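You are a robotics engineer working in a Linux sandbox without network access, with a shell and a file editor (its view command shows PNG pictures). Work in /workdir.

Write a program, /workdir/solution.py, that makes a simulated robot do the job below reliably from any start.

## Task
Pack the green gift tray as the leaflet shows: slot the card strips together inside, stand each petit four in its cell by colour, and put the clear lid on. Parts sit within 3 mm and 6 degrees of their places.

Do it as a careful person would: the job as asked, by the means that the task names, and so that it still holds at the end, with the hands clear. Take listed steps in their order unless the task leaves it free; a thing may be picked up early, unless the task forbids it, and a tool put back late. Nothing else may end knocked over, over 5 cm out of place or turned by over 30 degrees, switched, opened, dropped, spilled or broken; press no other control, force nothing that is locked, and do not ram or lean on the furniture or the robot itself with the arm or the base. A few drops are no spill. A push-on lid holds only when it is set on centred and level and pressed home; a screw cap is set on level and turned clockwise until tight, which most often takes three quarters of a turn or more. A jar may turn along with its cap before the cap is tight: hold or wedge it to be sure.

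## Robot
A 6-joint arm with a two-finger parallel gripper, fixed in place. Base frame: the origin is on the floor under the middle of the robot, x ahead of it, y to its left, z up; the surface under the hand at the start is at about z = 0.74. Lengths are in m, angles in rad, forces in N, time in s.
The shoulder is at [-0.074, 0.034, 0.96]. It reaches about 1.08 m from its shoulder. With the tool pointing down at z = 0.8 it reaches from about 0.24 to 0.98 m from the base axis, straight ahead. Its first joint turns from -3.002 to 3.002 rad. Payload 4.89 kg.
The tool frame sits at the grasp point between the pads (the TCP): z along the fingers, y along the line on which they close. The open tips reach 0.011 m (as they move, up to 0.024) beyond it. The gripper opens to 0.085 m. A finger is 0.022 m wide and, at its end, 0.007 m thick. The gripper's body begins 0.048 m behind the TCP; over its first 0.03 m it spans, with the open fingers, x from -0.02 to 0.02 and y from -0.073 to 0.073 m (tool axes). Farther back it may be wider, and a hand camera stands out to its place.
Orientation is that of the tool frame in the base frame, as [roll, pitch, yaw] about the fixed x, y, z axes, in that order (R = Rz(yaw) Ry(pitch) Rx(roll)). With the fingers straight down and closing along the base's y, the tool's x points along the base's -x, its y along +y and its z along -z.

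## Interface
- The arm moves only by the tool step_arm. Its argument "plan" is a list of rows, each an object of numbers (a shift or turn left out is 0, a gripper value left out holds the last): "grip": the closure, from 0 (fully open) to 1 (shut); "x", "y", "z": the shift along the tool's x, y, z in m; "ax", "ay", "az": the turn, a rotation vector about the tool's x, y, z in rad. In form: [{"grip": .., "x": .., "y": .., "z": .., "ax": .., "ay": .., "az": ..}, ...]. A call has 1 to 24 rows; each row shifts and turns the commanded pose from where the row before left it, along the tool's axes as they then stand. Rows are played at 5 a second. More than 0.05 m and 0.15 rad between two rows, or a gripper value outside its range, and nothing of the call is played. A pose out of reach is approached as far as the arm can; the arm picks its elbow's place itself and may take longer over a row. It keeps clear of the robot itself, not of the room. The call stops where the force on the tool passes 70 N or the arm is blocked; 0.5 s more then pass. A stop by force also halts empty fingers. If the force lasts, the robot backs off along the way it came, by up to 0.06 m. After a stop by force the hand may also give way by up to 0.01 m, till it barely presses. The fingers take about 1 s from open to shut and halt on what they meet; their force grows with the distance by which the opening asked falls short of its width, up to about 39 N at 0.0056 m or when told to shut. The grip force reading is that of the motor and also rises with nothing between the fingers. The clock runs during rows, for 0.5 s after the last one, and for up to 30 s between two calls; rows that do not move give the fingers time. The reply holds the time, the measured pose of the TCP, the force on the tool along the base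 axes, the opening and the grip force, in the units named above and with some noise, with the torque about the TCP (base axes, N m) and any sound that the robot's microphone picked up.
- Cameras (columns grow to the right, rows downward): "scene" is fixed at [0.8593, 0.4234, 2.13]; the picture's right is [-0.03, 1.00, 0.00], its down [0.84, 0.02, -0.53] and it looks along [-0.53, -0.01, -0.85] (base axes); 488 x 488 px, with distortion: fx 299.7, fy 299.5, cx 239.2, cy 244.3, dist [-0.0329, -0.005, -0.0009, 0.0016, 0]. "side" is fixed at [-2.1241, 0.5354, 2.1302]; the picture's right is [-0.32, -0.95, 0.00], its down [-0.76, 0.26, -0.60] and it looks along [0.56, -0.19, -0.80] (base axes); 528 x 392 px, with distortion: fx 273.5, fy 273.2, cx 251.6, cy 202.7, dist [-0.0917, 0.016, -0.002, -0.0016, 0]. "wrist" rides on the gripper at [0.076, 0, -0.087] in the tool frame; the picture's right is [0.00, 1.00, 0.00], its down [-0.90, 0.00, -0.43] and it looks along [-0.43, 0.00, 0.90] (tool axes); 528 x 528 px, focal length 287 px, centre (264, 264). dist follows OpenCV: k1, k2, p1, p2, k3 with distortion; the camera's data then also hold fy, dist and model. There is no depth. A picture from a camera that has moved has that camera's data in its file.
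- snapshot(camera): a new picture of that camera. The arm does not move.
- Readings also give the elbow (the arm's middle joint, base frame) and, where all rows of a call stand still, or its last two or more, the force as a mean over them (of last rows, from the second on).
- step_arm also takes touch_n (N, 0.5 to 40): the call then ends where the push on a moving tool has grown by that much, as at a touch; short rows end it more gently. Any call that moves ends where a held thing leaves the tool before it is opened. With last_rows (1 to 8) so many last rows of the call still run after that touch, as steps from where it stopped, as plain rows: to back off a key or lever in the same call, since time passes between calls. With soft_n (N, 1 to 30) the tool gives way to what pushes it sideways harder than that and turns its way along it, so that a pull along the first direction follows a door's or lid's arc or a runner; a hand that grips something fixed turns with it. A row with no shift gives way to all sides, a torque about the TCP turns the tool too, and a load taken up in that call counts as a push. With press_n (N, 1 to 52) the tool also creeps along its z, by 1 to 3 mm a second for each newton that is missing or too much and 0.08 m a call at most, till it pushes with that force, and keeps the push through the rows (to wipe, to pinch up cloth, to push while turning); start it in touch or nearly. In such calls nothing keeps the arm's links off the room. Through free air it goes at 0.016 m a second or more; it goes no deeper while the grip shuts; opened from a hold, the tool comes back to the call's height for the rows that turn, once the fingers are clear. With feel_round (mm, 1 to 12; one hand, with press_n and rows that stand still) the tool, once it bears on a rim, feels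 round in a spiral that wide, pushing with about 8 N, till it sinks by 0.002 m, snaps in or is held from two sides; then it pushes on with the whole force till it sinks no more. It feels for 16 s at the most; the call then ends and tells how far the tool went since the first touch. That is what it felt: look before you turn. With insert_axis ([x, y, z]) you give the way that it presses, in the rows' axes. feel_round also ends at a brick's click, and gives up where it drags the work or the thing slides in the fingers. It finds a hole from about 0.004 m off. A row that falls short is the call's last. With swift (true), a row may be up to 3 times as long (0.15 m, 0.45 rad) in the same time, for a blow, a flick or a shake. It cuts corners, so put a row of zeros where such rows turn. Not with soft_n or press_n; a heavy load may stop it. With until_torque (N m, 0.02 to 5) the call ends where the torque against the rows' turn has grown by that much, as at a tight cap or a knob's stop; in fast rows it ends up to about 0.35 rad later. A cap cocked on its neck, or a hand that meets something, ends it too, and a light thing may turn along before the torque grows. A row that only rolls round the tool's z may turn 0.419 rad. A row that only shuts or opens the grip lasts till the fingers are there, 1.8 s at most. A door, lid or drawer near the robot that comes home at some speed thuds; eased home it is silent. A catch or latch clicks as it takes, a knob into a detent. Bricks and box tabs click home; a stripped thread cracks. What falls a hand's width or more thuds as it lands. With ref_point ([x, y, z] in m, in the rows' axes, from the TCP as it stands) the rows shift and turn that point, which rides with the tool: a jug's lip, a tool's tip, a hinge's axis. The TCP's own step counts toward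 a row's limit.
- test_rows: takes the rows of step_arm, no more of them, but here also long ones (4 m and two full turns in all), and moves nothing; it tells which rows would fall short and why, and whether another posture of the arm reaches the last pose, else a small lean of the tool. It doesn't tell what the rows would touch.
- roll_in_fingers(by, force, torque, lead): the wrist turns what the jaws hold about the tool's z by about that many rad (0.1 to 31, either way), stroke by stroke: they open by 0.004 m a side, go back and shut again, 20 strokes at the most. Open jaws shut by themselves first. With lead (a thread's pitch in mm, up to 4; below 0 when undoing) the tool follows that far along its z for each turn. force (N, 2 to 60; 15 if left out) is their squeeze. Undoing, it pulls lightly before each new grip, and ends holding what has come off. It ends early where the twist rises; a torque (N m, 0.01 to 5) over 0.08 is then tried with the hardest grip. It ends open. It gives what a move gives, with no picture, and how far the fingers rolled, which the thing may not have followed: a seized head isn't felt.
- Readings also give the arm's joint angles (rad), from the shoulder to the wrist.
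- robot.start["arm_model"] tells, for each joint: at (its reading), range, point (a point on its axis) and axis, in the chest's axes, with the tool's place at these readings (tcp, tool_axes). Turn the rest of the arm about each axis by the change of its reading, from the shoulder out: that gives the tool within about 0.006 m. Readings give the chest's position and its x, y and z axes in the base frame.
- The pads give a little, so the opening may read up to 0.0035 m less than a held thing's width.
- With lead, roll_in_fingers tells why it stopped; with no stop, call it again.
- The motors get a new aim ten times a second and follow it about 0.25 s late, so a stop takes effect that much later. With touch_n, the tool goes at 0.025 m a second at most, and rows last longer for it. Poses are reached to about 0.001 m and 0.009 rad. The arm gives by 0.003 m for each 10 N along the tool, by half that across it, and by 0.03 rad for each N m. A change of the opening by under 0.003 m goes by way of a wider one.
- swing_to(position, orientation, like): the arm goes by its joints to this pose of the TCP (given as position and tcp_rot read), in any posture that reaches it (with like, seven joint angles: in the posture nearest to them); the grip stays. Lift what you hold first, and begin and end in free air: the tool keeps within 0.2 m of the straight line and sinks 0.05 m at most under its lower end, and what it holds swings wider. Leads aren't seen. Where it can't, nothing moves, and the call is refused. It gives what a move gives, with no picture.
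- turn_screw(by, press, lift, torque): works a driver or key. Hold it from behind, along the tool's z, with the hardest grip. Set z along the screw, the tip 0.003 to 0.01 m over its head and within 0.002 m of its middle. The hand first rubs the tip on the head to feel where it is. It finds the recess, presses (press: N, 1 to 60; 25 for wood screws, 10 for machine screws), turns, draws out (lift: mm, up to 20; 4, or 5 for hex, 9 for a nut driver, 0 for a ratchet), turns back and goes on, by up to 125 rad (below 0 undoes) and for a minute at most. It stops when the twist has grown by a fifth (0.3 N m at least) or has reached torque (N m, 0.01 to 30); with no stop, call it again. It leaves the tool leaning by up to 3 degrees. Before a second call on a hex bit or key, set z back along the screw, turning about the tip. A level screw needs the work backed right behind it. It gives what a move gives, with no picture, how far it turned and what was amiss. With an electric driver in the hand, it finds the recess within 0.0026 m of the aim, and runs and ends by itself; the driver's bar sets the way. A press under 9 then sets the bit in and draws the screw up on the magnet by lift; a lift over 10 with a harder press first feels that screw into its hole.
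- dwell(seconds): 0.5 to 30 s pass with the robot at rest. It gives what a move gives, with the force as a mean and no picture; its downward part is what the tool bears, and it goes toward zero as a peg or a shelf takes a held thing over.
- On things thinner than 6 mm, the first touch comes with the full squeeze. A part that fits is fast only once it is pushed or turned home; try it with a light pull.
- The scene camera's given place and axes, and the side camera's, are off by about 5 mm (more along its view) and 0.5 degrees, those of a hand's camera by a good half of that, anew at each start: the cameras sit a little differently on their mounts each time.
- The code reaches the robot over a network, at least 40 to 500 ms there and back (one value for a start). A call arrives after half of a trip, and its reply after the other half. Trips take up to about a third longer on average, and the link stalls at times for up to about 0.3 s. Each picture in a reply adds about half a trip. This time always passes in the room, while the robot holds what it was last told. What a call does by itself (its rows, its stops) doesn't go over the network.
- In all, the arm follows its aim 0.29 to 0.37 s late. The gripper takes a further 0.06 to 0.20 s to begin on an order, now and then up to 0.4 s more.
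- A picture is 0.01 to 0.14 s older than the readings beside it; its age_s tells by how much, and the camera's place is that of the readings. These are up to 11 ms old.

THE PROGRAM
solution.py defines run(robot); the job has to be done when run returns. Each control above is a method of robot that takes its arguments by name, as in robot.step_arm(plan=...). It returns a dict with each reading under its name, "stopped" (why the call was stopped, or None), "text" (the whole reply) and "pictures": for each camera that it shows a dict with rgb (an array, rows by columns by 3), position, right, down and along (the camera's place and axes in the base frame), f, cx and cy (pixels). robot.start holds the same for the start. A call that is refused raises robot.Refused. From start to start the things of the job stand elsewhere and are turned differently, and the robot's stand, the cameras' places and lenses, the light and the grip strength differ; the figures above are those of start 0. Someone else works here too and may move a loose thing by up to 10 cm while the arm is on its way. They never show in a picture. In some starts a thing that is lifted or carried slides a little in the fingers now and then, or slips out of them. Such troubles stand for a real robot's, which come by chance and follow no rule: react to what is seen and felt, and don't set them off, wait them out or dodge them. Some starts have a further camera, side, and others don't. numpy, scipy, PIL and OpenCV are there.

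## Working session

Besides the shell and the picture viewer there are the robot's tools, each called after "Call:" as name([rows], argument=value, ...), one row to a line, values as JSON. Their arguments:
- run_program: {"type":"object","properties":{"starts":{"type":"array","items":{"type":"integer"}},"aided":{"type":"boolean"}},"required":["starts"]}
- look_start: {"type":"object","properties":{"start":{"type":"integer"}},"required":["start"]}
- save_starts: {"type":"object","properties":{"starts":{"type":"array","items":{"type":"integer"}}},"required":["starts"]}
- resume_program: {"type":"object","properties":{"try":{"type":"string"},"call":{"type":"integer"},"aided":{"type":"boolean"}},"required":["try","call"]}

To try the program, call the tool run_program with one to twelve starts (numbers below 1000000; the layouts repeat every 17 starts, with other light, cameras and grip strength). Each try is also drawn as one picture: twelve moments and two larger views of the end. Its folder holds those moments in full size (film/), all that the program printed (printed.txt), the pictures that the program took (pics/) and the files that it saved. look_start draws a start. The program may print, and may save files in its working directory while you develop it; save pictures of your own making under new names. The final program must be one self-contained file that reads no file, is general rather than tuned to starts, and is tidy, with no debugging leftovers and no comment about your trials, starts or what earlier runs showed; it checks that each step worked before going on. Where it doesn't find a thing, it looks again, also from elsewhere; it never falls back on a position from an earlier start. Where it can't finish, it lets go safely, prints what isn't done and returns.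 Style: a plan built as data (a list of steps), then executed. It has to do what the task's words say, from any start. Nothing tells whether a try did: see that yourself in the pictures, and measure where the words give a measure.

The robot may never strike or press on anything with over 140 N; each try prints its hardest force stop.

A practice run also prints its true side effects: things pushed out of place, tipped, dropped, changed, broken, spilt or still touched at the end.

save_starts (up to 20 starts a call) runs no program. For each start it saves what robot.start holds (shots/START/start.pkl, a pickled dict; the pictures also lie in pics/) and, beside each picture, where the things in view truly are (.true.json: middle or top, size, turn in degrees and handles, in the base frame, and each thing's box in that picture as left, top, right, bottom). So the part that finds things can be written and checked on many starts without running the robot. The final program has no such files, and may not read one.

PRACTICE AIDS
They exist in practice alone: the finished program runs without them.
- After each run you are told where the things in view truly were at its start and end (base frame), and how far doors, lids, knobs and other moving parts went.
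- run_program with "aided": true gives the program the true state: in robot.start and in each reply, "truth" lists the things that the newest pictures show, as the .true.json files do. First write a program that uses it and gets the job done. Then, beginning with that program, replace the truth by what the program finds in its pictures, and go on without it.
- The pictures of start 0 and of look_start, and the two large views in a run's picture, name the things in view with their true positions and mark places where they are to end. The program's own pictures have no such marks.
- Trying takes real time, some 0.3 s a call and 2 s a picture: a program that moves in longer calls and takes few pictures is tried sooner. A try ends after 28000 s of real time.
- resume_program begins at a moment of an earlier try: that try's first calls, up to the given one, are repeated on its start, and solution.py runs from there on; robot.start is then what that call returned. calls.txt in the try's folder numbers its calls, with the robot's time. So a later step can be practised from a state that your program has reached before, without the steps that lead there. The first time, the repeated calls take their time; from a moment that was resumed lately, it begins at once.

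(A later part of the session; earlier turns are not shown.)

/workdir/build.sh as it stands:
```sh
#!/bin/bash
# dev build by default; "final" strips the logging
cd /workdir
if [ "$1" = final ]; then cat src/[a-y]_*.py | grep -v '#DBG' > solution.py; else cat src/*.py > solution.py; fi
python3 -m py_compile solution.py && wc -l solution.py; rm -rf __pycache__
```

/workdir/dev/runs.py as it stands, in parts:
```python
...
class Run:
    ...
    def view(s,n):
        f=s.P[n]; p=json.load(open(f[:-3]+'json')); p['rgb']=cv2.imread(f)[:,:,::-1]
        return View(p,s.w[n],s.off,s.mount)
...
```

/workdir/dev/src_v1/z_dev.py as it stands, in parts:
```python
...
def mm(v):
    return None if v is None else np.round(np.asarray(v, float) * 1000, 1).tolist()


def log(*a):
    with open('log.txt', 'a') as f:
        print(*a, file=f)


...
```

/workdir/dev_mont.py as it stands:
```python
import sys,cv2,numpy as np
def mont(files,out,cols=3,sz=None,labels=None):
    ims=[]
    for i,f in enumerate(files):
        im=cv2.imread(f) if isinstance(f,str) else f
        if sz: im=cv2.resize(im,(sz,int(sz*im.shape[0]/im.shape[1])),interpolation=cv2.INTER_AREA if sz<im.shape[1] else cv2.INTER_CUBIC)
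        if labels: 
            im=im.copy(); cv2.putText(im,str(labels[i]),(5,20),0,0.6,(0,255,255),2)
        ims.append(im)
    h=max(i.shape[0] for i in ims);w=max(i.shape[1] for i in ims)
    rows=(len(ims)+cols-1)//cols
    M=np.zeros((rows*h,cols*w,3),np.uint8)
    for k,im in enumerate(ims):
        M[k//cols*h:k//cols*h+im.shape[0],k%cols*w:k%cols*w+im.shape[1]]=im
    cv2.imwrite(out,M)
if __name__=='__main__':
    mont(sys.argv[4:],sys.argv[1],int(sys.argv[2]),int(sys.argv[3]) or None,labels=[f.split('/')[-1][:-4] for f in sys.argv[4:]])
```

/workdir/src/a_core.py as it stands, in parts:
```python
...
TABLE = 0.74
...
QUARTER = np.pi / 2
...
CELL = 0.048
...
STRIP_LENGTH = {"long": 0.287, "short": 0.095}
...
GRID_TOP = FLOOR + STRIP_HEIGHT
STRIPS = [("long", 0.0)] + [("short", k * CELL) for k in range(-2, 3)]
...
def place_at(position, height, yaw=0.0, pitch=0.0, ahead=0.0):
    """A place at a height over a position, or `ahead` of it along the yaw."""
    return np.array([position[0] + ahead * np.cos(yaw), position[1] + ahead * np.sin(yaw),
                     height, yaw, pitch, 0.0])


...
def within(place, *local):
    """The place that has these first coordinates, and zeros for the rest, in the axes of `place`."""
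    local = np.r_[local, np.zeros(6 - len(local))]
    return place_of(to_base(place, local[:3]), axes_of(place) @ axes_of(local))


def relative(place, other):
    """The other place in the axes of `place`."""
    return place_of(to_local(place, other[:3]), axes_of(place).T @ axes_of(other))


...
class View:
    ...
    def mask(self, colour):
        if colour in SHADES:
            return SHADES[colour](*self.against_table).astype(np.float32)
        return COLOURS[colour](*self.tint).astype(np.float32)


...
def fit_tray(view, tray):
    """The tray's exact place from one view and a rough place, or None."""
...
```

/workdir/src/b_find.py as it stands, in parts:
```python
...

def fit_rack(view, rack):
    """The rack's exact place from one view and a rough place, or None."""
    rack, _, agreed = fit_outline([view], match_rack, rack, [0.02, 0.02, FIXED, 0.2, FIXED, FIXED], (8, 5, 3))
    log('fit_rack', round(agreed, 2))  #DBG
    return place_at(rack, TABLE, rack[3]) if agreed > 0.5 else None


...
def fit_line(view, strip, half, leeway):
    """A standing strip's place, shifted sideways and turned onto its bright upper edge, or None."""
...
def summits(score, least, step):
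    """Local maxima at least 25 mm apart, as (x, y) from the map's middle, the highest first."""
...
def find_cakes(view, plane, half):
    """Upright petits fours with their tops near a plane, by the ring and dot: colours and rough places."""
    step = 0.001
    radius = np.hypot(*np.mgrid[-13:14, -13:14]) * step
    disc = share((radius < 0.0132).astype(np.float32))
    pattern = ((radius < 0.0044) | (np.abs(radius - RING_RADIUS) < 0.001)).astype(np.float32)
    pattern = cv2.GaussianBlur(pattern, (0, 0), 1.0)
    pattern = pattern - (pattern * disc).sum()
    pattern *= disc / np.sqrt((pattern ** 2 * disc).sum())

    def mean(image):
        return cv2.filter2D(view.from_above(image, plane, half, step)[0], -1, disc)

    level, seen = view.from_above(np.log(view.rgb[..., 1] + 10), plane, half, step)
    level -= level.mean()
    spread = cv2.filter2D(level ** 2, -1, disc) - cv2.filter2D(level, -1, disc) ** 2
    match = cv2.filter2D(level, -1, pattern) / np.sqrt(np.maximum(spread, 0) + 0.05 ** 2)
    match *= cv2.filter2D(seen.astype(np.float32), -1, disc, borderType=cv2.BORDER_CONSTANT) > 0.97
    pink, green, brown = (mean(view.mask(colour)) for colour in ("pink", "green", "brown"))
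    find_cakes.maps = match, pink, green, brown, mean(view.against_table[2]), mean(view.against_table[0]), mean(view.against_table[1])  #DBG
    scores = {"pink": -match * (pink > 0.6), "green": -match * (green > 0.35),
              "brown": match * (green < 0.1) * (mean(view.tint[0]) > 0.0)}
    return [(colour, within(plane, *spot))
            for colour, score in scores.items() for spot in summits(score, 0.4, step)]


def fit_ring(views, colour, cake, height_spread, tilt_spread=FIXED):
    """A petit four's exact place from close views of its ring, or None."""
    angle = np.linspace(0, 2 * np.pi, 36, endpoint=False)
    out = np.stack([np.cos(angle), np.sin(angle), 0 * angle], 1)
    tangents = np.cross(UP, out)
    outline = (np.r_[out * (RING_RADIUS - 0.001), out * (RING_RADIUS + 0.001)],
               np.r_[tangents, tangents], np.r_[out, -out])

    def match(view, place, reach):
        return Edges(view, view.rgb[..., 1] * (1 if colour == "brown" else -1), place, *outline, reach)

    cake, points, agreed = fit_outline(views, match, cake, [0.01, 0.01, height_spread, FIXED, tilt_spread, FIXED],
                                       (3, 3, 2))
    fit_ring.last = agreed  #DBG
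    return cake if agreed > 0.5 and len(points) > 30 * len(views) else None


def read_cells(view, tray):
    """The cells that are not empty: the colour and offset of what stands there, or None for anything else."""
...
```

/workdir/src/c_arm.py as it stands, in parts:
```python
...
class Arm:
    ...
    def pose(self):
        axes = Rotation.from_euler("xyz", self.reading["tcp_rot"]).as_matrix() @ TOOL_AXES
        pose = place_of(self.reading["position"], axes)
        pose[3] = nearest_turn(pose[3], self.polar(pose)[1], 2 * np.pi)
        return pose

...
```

View /workdir/v/a.png

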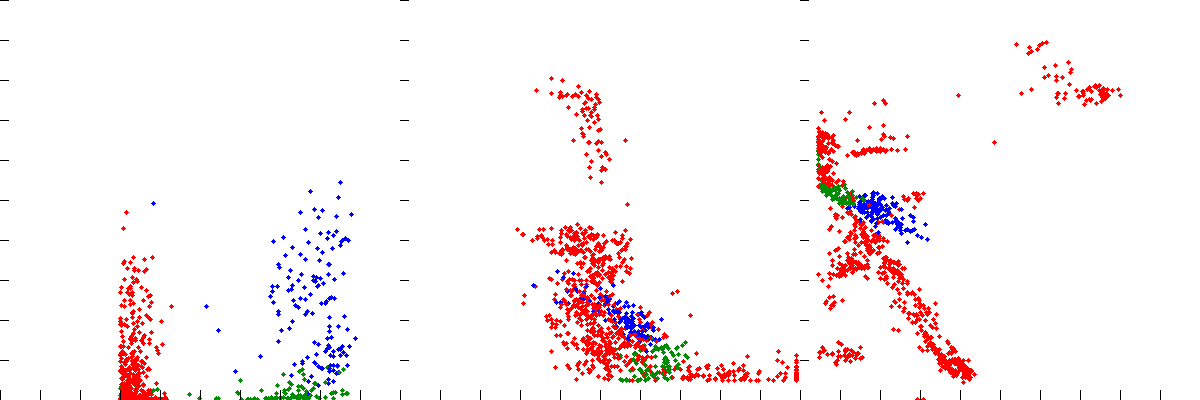

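```bash
cd /workdir && python3 - <<'E'
f=open('src/b_find.py').read()
a=f.index('    pink, green, brown = (mean'); b=f.index('def fit_ring')
f=f[:a]+'''    pink, green = mean(view.mask("pink")), mean(view.mask("green"))
    scores = {"pink": -match * (pink > 0.6), "green": -match * (green > 0.35), "brown": 0.8 * match * (green < 0.2)}
    return [(colour, within(plane, *spot))
            for colour, score in scores.items() for spot in summits(score, 0.4, step)]


'''+f[b:]
open('src/b_find.py','w').write(f)
E
cat > dev/t_p5.py <<'E'
exec(open('dev/runs.py').read())
r=Run('009_start4'); tray=place_at(r.tray,TABLE,r.tray[3])
for n in (394,498,608):
    if n not in r.P: continue
    v=r.view(n); t=fit_tray(v,tray); print(n,mm(v.pose[2]),None if t is None else mm(t-tray)); t=tray if t is None else t
    print({(round(c[0]/CELL+2.5),int(c[1]>0)):f and (f[0][0],mm(f[1])) for c,f in read_cells(v,t).items()})
    print([ (lambda s,p: None if s is None else mm(relative(p,s)[[1,3]]))(fit_line(v,p,STRIP_LENGTH[k]/2,0.014),p) for k,x in STRIPS for p in [within(t,x,0,GRID_TOP,0 if k=='long' else QUARTER)]])
E
python3 dev/t_p5.py; sed -i 's/if len(b)//' src/z_dev.py; sed -i '/^TEST_DEPTH/,+2d' src/z_dev.py; ./build.sh
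```

```text
394 870.5 [1.3, 0.3, 0.0, -9.8, 0.0, 0.0]
{(0, 1): None, (1, 1): None, (2, 1): ('b', [0.9, 0.3]), (5, 1): None, (0, 0): None, (5, 0): None}
[[-0.4, 2.6], [-0.8, -259.4], [-0.7, -258.6], [-0.3, -2.4], [-0.2, 6.8], [-0.1, -3.4]]
498 870.5 [0.8, 0.9, 0.0, -9.6, 0.0, 0.0]
{(0, 1): None, (1, 1): None, (2, 1): ('b', [1.9, 0.3]), (4, 1): None, (5, 1): None, (0, 0): None, (1, 0): ('p', [0.6, -0.3]), (4, 0): None, (5, 0): None}
[[-0.4, 1.3], [-1.8, -283.5], [-1.8, -249.7], [-1.2, -1.7], [-1.0, -0.5], None]
608 1000.3 [1.9, 1.5, 0.0, -12.4, 0.0, 0.0]
{(0, 1): None, (1, 1): None, (2, 1): ('b', [0.7, 0.2]), (3, 1): None, (4, 1): ('p', [-0.2, -0.6]), (5, 1): ('b', [-0.5, 0.3]), (0, 0): None, (1, 0): ('p', [0.0, -0.7]), (2, 0): None, (3, 0): None, (4, 0): None, (5, 0): None}
[[-0.4, 4.7], [-1.0, -279.7], [2.2, -156.7], None, [-0.2, 11.3], [-0.2, 2.8]]
1592 solution.py
```

Call:
run_program(starts=[0,18,21,26])

```text
start 0: the program ran to its end; ended at 910 s after 463 calls; force stops 0; side effects: none; picture: runs/011_start0/film.png
truly, at the start (base frame, m): green gift tray middle [0.364, 0.574, 0.752], turned -58.0 degrees; long card strip middle [0.556, 0.255, 0.759], turned 36.0 degrees; short card strip middle [0.425, 0.314, 0.759], turned 36.0 degrees; short card strip middle [0.538, 0.397, 0.759], turned 36.0 degrees; short card strip middle [0.562, 0.365, 0.759], turned 36.0 degrees; brown chocolate petit four middle [-0.067, 0.815, 0.757], turned -46.0 degrees; pink raspberry petit four middle [0.017, 0.597, 0.757], turned -35.0 degrees; green pistachio petit four middle [0.063, 0.54, 0.757], turned 94.0 degrees; brown chocolate petit four middle [-0.008, 0.872, 0.757], turned -34.0 degrees; pink raspberry petit four middle [0.095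, 0.718, 0.761], turned -45.0 degrees; green pistachio petit four middle [0.154, 0.669, 0.761], turned -82.0 degrees; green pistachio petit four middle [0.18, 0.718, 0.761], turned -45.0 degrees; pink raspberry petit four middle [0.138, 0.76, 0.761], turned -45.0 degrees; brown chocolate petit four middle [0.095, 0.803, 0.761], turned -45.0 degrees; green pistachio petit four middle [0.235, 0.767, 0.761], turned -78.0 degrees; pink raspberry petit four middle [0.18, 0.803, 0.761], turned -45.0 degrees
truly, at the end (base frame, m): green gift tray middle [0.365, 0.574, 0.752], turned -58.0 degrees; long card strip middle [0.365, 0.573, 0.757], turned -58.0 degrees; short card strip middle [0.34, 0.614, 0.757], turned 32.0 degrees; short card strip middle [0.314, 0.655, 0.757], turned 31.0 degrees; short card strip middle [0.416, 0.491, 0.757], turned 31.0 degrees; short card strip middle [0.39, 0.533, 0.757], turned 32.0 degrees; brown chocolate petit four middle [0.448, 0.484, 0.761], turned -112.0 degrees; pink raspberry petit four middle [0.348, 0.647, 0.761], turned -103.0 degrees; green pistachio petit four middle [0.322, 0.688, 0.761], turned 37.0 degrees; brown chocolate petit four middle [0.358, 0.54, 0.761], turned -99.0 degrees; pink raspberry petit four middle [0.424, 0.525, 0.761], turned -105.0 degrees; green pistachio petit four middle [0.397, 0.565, 0.761], turned -135.0 degrees; green pistachio petit four middle [0.331, 0.581, 0.761], turned -96.0 degrees; pink raspberry petit four middle [0.307, 0.622, 0.761], turned -103.0 degrees; brown chocolate petit four middle [0.373, 0.606, 0.761], turned -102.0 degrees; green pistachio petit four middle [0.406, 0.458, 0.761], turned -125.0 degrees
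tries {'stand a brown petit four at (-24, 24) mm': 6}

start 18: the program ran to its end; ended at 420 s after 180 calls; force stops 0; side effects: none; picture: runs/011_start18/film.png
truly, at the start (base frame, m): green gift tray middle [0.523, 0.598, 0.752], turned -49.0 degrees; long card strip middle [0.706, 0.298, 0.759], turned 45.0 degrees; short card strip middle [0.568, 0.337, 0.759], turned 45.0 degrees; short card strip middle [0.596, 0.309, 0.759], turned 45.0 degrees; short card strip middle [0.624, 0.281, 0.759], turned 45.0 degrees; short card strip middle [0.667, 0.436, 0.759], turned 45.0 degrees; short card strip middle [0.695, 0.408, 0.759], turned 45.0 degrees; brown chocolate petit four middle [0.074, 0.787, 0.757], turned 41.0 degrees; pink raspberry petit four middle [0.094, 0.674, 0.757], turned -118.0 degrees; green pistachio petit four middle [0.176, 0.563, 0.757], turned -84.0 degrees; brown chocolate petit four middle [0.18, 0.77, 0.761], turned -68.0 degrees; pink raspberry petit four middle [0.231, 0.696, 0.761], turned 171.0 degrees; green pistachio petit four middle [0.299, 0.669, 0.761], turned 77.0 degrees; green pistachio petit four middle [0.322, 0.718, 0.761], turned -45.0 degrees; pink raspberry petit four middle [0.279, 0.76, 0.761], turned -45.0 degrees; brown chocolate petit four middle [0.239, 0.817, 0.761], turned -133.0 degrees
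truly, at the end (base frame, m): green gift tray middle [0.521, 0.597, 0.752], turned -48.0 degrees; long card strip middle [0.521, 0.597, 0.757], turned -48.0 degrees; short card strip middle [0.626, 0.177, 0.748], turned 45.0 degrees; short card strip middle [0.596, 0.309, 0.759], turned 45.0 degrees; short card strip middle [0.624, 0.281, 0.759], turned 45.0 degrees; short card strip middle [0.667, 0.436, 0.759], turned 45.0 degrees; short card strip middle [0.695, 0.408, 0.759], turned 45.0 degrees; brown chocolate petit four middle [0.074, 0.787, 0.757], turned 41.0 degrees; pink raspberry petit four middle [0.094, 0.674, 0.757], turned -118.0 degrees; green pistachio petit four middle [0.176, 0.563, 0.757], turned -84.0 degrees; brown chocolate petit four middle [0.18, 0.77, 0.761], turned -68.0 degrees; pink raspberry petit four middle [0.231, 0.696, 0.761], turned 171.0 degrees; green pistachio petit four middle [0.299, 0.669, 0.761], turned 77.0 degrees; green pistachio petit four middle [0.322, 0.718, 0.761], turned -45.0 degrees; pink raspberry petit four middle [0.279, 0.76, 0.761], turned -45.0 degrees; brown chocolate petit four middle [0.239, 0.817, 0.761], turned -133.0 degrees
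Not done: slot in the short strip at -96 mm; slot in the short strip at -48 mm; slot in the short strip at 0 mm; slot in the short strip at 48 mm; slot in the short strip at 96 mm; stand a brown petit four at (-24, 24) mm; stand a brown petit four at (120, 24) mm; stand a brown petit four at (-120, -24) mm; stand a brown petit four at (24, -24) mm; stand a pink petit four at (-72, 24) mm; stand a pink petit four at (72, 24) mm; stand a pink petit four at (-72, -24) mm; stand a pink petit four at (72, -24) mm; stand a green petit four at (-120, 24) mm; stand a green petit four at (24, 24) mm; stand a green petit four at (-24, -24) mm; stand a green petit four at (120, -24) mm; put the lid on
tries {'slot in the short strip at -96 mm': 8}

start 21: the program ran to its end; ended at 1729 s after 864 calls; force stops 0; side effects: none; picture: runs/011_start21/film.png
truly, at the start (base frame, m): green gift tray middle [0.373, 0.581, 0.752], turned -44.0 degrees; long card strip middle [0.605, 0.294, 0.759], turned 50.0 degrees; short card strip middle [0.465, 0.321, 0.759], turned 50.0 degrees; short card strip middle [0.495, 0.295, 0.759], turned 50.0 degrees; short card strip middle [0.526, 0.27, 0.759], turned 50.0 degrees; short card strip middle [0.555, 0.428, 0.759], turned 50.0 degrees; short card strip middle [0.585, 0.403, 0.759], turned 50.0 degrees; brown chocolate petit four middle [-0.1, 0.772, 0.757], turned 150.0 degrees; pink raspberry petit four middle [-0.007, 0.638, 0.757], turned 131.0 degrees; green pistachio petit four middle [0.075, 0.549, 0.757], turned 2.0 degrees; brown chocolate petit four middle [-0.035, 0.838, 0.757], turned -37.0 degrees; pink raspberry petit four middle [0.095, 0.718, 0.761], turned -45.0 degrees; green pistachio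 petit four middle [0.138, 0.675, 0.761], turned -45.0 degrees; green pistachio petit four middle [0.18, 0.718, 0.761], turned -45.0 degrees; pink raspberry petit four middle [0.138, 0.76, 0.761], turned -45.0 degrees; brown chocolate petit four middle [0.095, 0.803, 0.761], turned -45.0 degrees
truly, at the end (base frame, m): green gift tray middle [0.366, 0.582, 0.752], turned -45.0 degrees; long card strip middle [0.366, 0.582, 0.757], turned -45.0 degrees; short card strip middle [0.299, 0.65, 0.757], turned 43.0 degrees; short card strip middle [0.333, 0.616, 0.757], turned 45.0 degrees; short card strip middle [0.366, 0.582, 0.757], turned 45.0 degrees; short card strip middle [0.4, 0.548, 0.757], turned 45.0 degrees; short card strip middle [0.434, 0.515, 0.757], turned 44.0 degrees; brown chocolate petit four middle [0.366, 0.616, 0.761], turned 87.0 degrees; pink raspberry petit four middle [0.332, 0.651, 0.761], turned 82.0 degrees; green pistachio petit four middle [0.298, 0.683, 0.761], turned -41.0 degrees; brown chocolate petit four middle [0.265, 0.651, 0.761], turned -68.0 degrees; pink raspberry petit four middle [0.433, 0.548, 0.761], turned -92.0 degrees; green pistachio petit four middle [0.399, 0.581, 0.761], turned -87.0 degrees; green pistachio petit four middle [0.331, 0.582, 0.761], turned -81.0 degrees; pink raspberry petit four middle [0.297, 0.615, 0.761], turned -96.0 degrees; brown chocolate petit four middle [0.468, 0.514, 0.761], turned -93.0 degrees
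tries {'slot in the short strip at -96 mm': 4, 'slot in the short strip at -48 mm': 2, 'slot in the short strip at 96 mm': 2, 'stand a brown petit four at (-120, -24) ': 4, 'stand a brown petit four at (24, -24) mm': 3, 'stand a pink petit four at (-72, 24) mm': 8, 'stand a pink petit four at (-72, -24) mm': 4, 'stand a pink petit four at (72, -24) mm': 3, 'stand a green petit four at (-120, 24) m': 2, 'stand a green petit four at (-24, -24) m': 3, 'stand a green petit four at (120, -24) m': 6}

start 26: the program ran to its end; ended at 940 s after 527 calls; force stops 0; side effects: none; picture: runs/011_start26/film.png
truly, at the start (base frame, m): green gift tray middle [0.428, 0.435, 0.752], turned 128.0 degrees; long card strip middle [0.642, 0.133, 0.759], turned 38.0 degrees; short card strip middle [0.509, 0.188, 0.759], turned 38.0 degrees; short card strip middle [0.534, 0.157, 0.759], turned 38.0 degrees; short card strip middle [0.559, 0.125, 0.759], turned 38.0 degrees; short card strip middle [0.619, 0.275, 0.759], turned 38.0 degrees; short card strip middle [0.644, 0.243, 0.759], turned 38.0 degrees; brown chocolate petit four middle [0.021, 0.537, 0.757], turned -21.0 degrees; pink raspberry petit four middle [0.066, 0.465, 0.757], turned 29.0 degrees; green pistachio petit four middle [0.151, 0.503, 0.761], turned -75.0 degrees; brown chocolate petit four middle [0.005, 0.71, 0.757], turned -101.0 degrees; pink raspberry petit four middle [0.166, 0.576, 0.761], turned -45.0 degrees; green pistachio petit four middle [0.209, 0.534, 0.761], turned -45.0 degrees; green pistachio petit four middle [0.251, 0.576, 0.761], turned -45.0 degrees; pink raspberry petit four middle [0.209, 0.619, 0.761], turned -45.0 degrees; brown chocolate petit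 four middle [0.07, 0.793, 0.757], turned 33.0 degrees
truly, at the end (base frame, m): green gift tray middle [0.428, 0.436, 0.752], turned 128.0 degrees; long card strip middle [0.428, 0.437, 0.757], turned -52.0 degrees; short card strip middle [0.369, 0.512, 0.757], turned 38.0 degrees; short card strip middle [0.399, 0.474, 0.757], turned 38.0 degrees; short card strip middle [0.458, 0.399, 0.757], turned 38.0 degrees; short card strip middle [0.488, 0.361, 0.757], turned 39.0 degrees; brown chocolate petit four middle [0.432, 0.472, 0.761], turned -76.0 degrees; pink raspberry petit four middle [0.403, 0.508, 0.761], turned -22.0 degrees; green pistachio petit four middle [0.373, 0.546, 0.761], turned -118.0 degrees; brown chocolate petit four middle [0.523, 0.358, 0.761], turned -157.0 degrees; pink raspberry petit four middle [0.492, 0.395, 0.761], turned -87.0 degrees; green pistachio petit four middle [0.462, 0.433, 0.761], turned -81.0 degrees; green pistachio petit four middle [0.395, 0.44, 0.761], turned -77.0 degrees; pink raspberry petit four middle [0.365, 0.477, 0.761], turned -84.0 degrees; brown chocolate petit four middle [0.425, 0.403, 0.761], turned -17.0 degrees; green pistachio petit four middle [0.485, 0.329, 0.761], turned -75.0 degrees
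tries {'slot in the short strip at 48 mm': 2, 'slot in the short strip at 96 mm': 2, 'stand a brown petit four at (-120, -24) ': 2, 'stand a pink petit four at (-72, -24) mm': 2, 'stand a pink petit four at (72, -24) mm': 8}
```

```bash
cd /workdir && cat > lg.py <<'E'
#!/usr/bin/env python3
# lg.py run [from to [all]] : notes (no args: only troubles); with 'all' the calls as well
import sys,re
d=sys.argv[1]; L=open(f'runs/{d}/log.txt').read().split('\n')
a,b=(int(sys.argv[2]),int(sys.argv[3])) if len(sys.argv)>3 else (None,None)
n=0; step=''
for l in L:
    m=re.match(r'  #(\d+) ',l)
    if m: n=int(m.group(1))
    l=re.sub(r'joints allow a turn[^\]]*\]','',l); l=re.sub(r'T \[[^\]]*\] ','',l); l=l.replace('mean force:','M').replace(', ',' ').replace("; the commanded pose is now the measured one",'')
    l=re.sub(r'the force on the tool changed.*','touch',l).replace('np.float64','')
    l=re.sub(r'(\.\d{3})\d+',r'\1',l)
    if a is None:
        if l.startswith('====') and 'tidy' not in l:
            if l==step: print(n,'again',l[5:45])
            step=l
        if l.startswith(('TROUBLE','CRASH')) or (m and ('passed' in l or 'block' in l or 'thud' in l)): print(n,l[:110])
    elif a<=n<=b and l and (len(sys.argv)>4 or not (m or l.startswith(('fit_tray','fit_rack','tray [')))): print('' if m else n,l[:200])
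E
./lg.py 011_start18 25 180 | cut -c1-150; ./lg.py 011_start0
```

```text
26 rack [659.8 343.8 783.7] lsssss
28 fit_end 13.4 0.5
32 take long [673.5 266.3 780.5 787.4 0.0 0.0] 0.014 left 0.0
36 fit_end 9.9 1.2
39 short_of 20.8
43 set_down 9.0
48 fit_end 9.7 -1.9
51 short_of -0.2
55 inspect [] {(0 0): None}
55   line long [0.0 -1.0]
55 ==== slot in the short strip at -96 mm
57 rack [660.1 343.7 784.0] sssss
59 fit_end 19.9 -0.1
63 take short [586.8 356.2 780.5 787.3 0.0 0.0] 0.014 left 0.0
67 fit_end 21.5 0.1
69 short_of 17.4
72 set_down -0.2
77 fit_end 19.8 -0.8
80 short_of 17.0
84 set_down -0.6
90 fit_end 16.6 -2.6
93 short_of 17.8
93 TROUBLE the strip does not go in
93 ==== tidy
97 set_down 2.6
99 ==== slot in the short strip at -96 mm
101 rack [659.7 343.7 783.5] ssss
104 slots [np.float32(0.868) np.float32(1.0)]
104 search short [754.6 251.8 740.4 776.2 -23.9 -1688.5] 0.254
111 slots [np.float32(2.310) np.float32(3.0)]
111 locate short [754.6 251.8 740.6] [45.0 -0.0 -90.0] up [-0.7 0.71 -0.01] 0.266
115 take short [754.4 251.9 763.0 782.3 -2.8 -8.4] 0.036 left 3.1
120 set_down 0.8
129 slots [np.float32(1.932) np.float32(2.0)]
129 locate short [626.6 179.9 754.7] [-129.0 -9.0 19.0] up [-0.16 0.31 0.94] 0.043
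129 TROUBLE what has fallen is not clearly seen
129 ==== tidy
129 ==== slot in the short strip at -96 mm
131 rack [659.7 343.9 781.2] ssss
134 slots [np.float32(1.0) np.float32(1.0)]
134 search short [436.8 229.0 751.5 1866.7 -95.2 1899.7] 0.144
141 slots [np.float32(1.0) np.float32(1.0)]
141 locate short [406.7 211.7 794.4] [-164.0 -44.0 162.0] up [-0.72 0.12 -0.68] 0.041
141 TROUBLE what has fallen is not clearly seen
141 ==== tidy
141 ==== slot in the short strip at -96 mm
143 rack [659.7 343.8 782.4] ssss
146 slots [np.float32(1.0) np.float32(1.0)]
146 search short [361.4 57.7 785.2 -891.6 -388.7 1273.4] 0.172
153 locate short [361.4 57.7 760.0] [0.0 0.0 0.0] up [0.0 0.0 1.0] 0.0
153 TROUBLE what has fallen is not clearly seen
153 ==== tidy
153 ==== slot in the short strip at -96 mm
155 rack [659.7 343.8 781.4] ssss
158 slots [np.float32(1.0) np.float32(0.924)]
158 search short [185.9 254.2 762.0 524.1 -99.0 -918.4] 0.150
166 locate short [185.9 254.2 760.0] [0.0 0.0 0.0] up [0.0 0.0 1.0] 0.0
166 TROUBLE what has fallen is not clearly seen
166 ==== tidy
166 ==== slot in the short strip at -96 mm
169 rack [659.5 343.6 781.9] ssss
171 TROUBLE a pose is out of reach
171 ==== tidy
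171 ==== slot in the short strip at -96 mm
173 rack [659.6 343.4 781.9] ssss
175 TROUBLE a pose is out of reach
175 ==== tidy
175 ==== slot in the short strip at -96 mm
177 rack [659.7 344.0 781.9] ssss
179 TROUBLE a pose is out of reach
149 again stand a brown petit four at (-24 24) mm
160 TROUBLE the fingers did not get the brown one
161 again stand a brown petit four at (-24 24) mm
171 TROUBLE the fingers did not get the brown one
172 again stand a brown petit four at (-24 24) mm
182 TROUBLE the fingers did not get the brown one
183 again stand a brown petit four at (-24 24) mm
188 TROUBLE the petit four is not clearly seen
193 again stand a brown petit four at (-24 24) mm
```

```bash
cd /workdir; ls; ls dev src; wc -l src/*; cat build.sh; cat lg.py; cat pv.py; cat dev/runs.py
```

```text
build.sh
dev
dev_mont.py
lg.py
pics
pv.py
runs
shots
solution.py
src
start0
v
dev:
base.py
brown.pkl
crop.py
data.py
ex1.py
ex2.py
ex3.py
ex4.py
ex5.py
fit1.py
fit2.py
fit3.py
fit4.py
fit5.py
gm.py
lay.py
lib.py
mounts.pkl
runs.py
src_v1
t_find.py
t_fs.py
t_geo.py
t_hand.py
t_lay.py
t_lid.py
t_m2.py
t_mask.py
t_p1.py
t_p2.py
t_p3.py
t_p4.py
t_p5.py
t_ring.py
t_s.py
t_tray.py
x15.npy

src:
a_core.py
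b_fallen.py
b_find.py
c_arm.py
d_job.py
z_dev.py
  379 src/a_core.py
  111 src/b_fallen.py
  189 src/b_find.py
  207 src/c_arm.py
  676 src/d_job.py
   30 src/z_dev.py
 1592 total
#!/bin/bash
# dev build by default; "final" strips the logging
cd /workdir
if [ "$1" = final ]; then cat src/[a-y]_*.py | grep -v '#DBG' > solution.py; else cat src/*.py > solution.py; fi
python3 -m py_compile solution.py && wc -l solution.py; rm -rf __pycache__
#!/usr/bin/env python3
# lg.py run [from to [all]] : notes (no args: only troubles); with 'all' the calls as well
import sys,re
d=sys.argv[1]; L=open(f'runs/{d}/log.txt').read().split('\n')
a,b=(int(sys.argv[2]),int(sys.argv[3])) if len(sys.argv)>3 else (None,None)
n=0; step=''
for l in L:
    m=re.match(r'  #(\d+) ',l)
    if m: n=int(m.group(1))
    l=re.sub(r'joints allow a turn[^\]]*\]','',l); l=re.sub(r'T \[[^\]]*\] ','',l); l=l.replace('mean force:','M').replace(', ',' ').replace("; the commanded pose is now the measured one",'')
    l=re.sub(r'the force on the tool changed.*','touch',l).replace('np.float64','')
    l=re.sub(r'(\.\d{3})\d+',r'\1',l)
    if a is None:
        if l.startswith('====') and 'tidy' not in l:
            if l==step: print(n,'again',l[5:45])
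            step=l
        if l.startswith(('TROUBLE','CRASH')) or (m and ('passed' in l or 'block' in l or 'thud' in l)): print(n,l[:110])
    elif a<=n<=b and l and (len(sys.argv)>4 or not (m or l.startswith(('fit_tray','fit_rack','tray [')))): print('' if m else n,l[:200])
#!/usr/bin/env python3
# pv.py cols size run:call run:call-call ...   (pictures by call number) -> v/a.png
import sys,glob,re,cv2,numpy as np
def pics(run):
    F=sorted(glob.glob(f'runs/{run}/pics/*_wrist.png'),key=lambda f:int(f.split('/')[-1].split('_')[0]))[1:]
    N=[int(n) for n in re.findall(r'#(\d+) pic',open(f'runs/{run}/log.txt').read())]
    return dict(zip(N,F[len(F)-len(N):] if len(F)>=len(N) else F))
if __name__=='__main__':
  cols,size=int(sys.argv[1]),int(sys.argv[2]); ims=[]; run=None
  for a in sys.argv[3:]:
    if ':' in a: run,a=a.split(':')
    lo,hi=(list(map(int,a.split('-')))*2)[:2]
    for n,f in pics(run).items():
        if lo<=n<=hi:
            im=cv2.resize(cv2.imread(f),(size,size),interpolation=cv2.INTER_AREA if size<528 else cv2.INTER_CUBIC); cv2.putText(im,f'{run.split("start")[1]}:{n}',(4,16),0,0.55,(0,255,255),2); ims.append(im)
  while len(ims)%cols: ims.append(np.zeros_like(ims[0]))
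  cv2.imwrite('v/a.png',np.vstack([np.hstack(ims[i:i+cols]) for i in range(0,len(ims),cols)]))
import sys,re,json,glob,pickle,time,numpy as np,cv2
sys.path.insert(0,'.'); sys.path.insert(0,'dev')
from pv import pics
from dev_mont import mont
np.set_printoptions(suppress=True,linewidth=200)
exec(''.join(open(f).read() for f in sorted(glob.glob('src/[a-y]_*.py'))))
def mm(v): return None if v is None else np.round(np.asarray(v,float)*1000,1).tolist()
def log(*a): pass
class Run:
    def __init__(s,name):
        s.name=name; s.P=pics(name); s.L=open(f'runs/{name}/log.txt').read().split('\n')
        d=pickle.load(open(f'runs/{name}/start.pkl','rb')); p=json.load(open(f'runs/{name}/pics/000_wrist.json'))
        s.off=np.array(p['position'])-Rotation.from_euler('xyz',d['tcp_rot']).as_matrix()@CAMERA_AT-d['position']
        s.mount=np.zeros(6); s.w={}; s.notes=[]; w=0.085; n=0
        for l in s.L:
            m=re.match(r'  #(\d+) ',l)
            if m:
                n=int(m.group(1)); k=re.search(r' w (-?[\d.]+) ',l)
                if k: w=float(k.group(1))
                s.w[n]=w
            else: s.notes.append((n,l))
            if l.startswith('mount'):
                a=re.findall(r'\[[^\]]*\]',l); s.mount=np.array(eval(a[0]))/1e3; s.tray=np.array(eval(a[1]))/1e3
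    def view(s,n):
        f=s.P[n]; p=json.load(open(f[:-3]+'json')); p['rgb']=cv2.imread(f)[:,:,::-1]
        return View(p,s.w[n],s.off,s.mount)
    def after(s,n,k=0): return [m for m in s.P if m>n][k]
```

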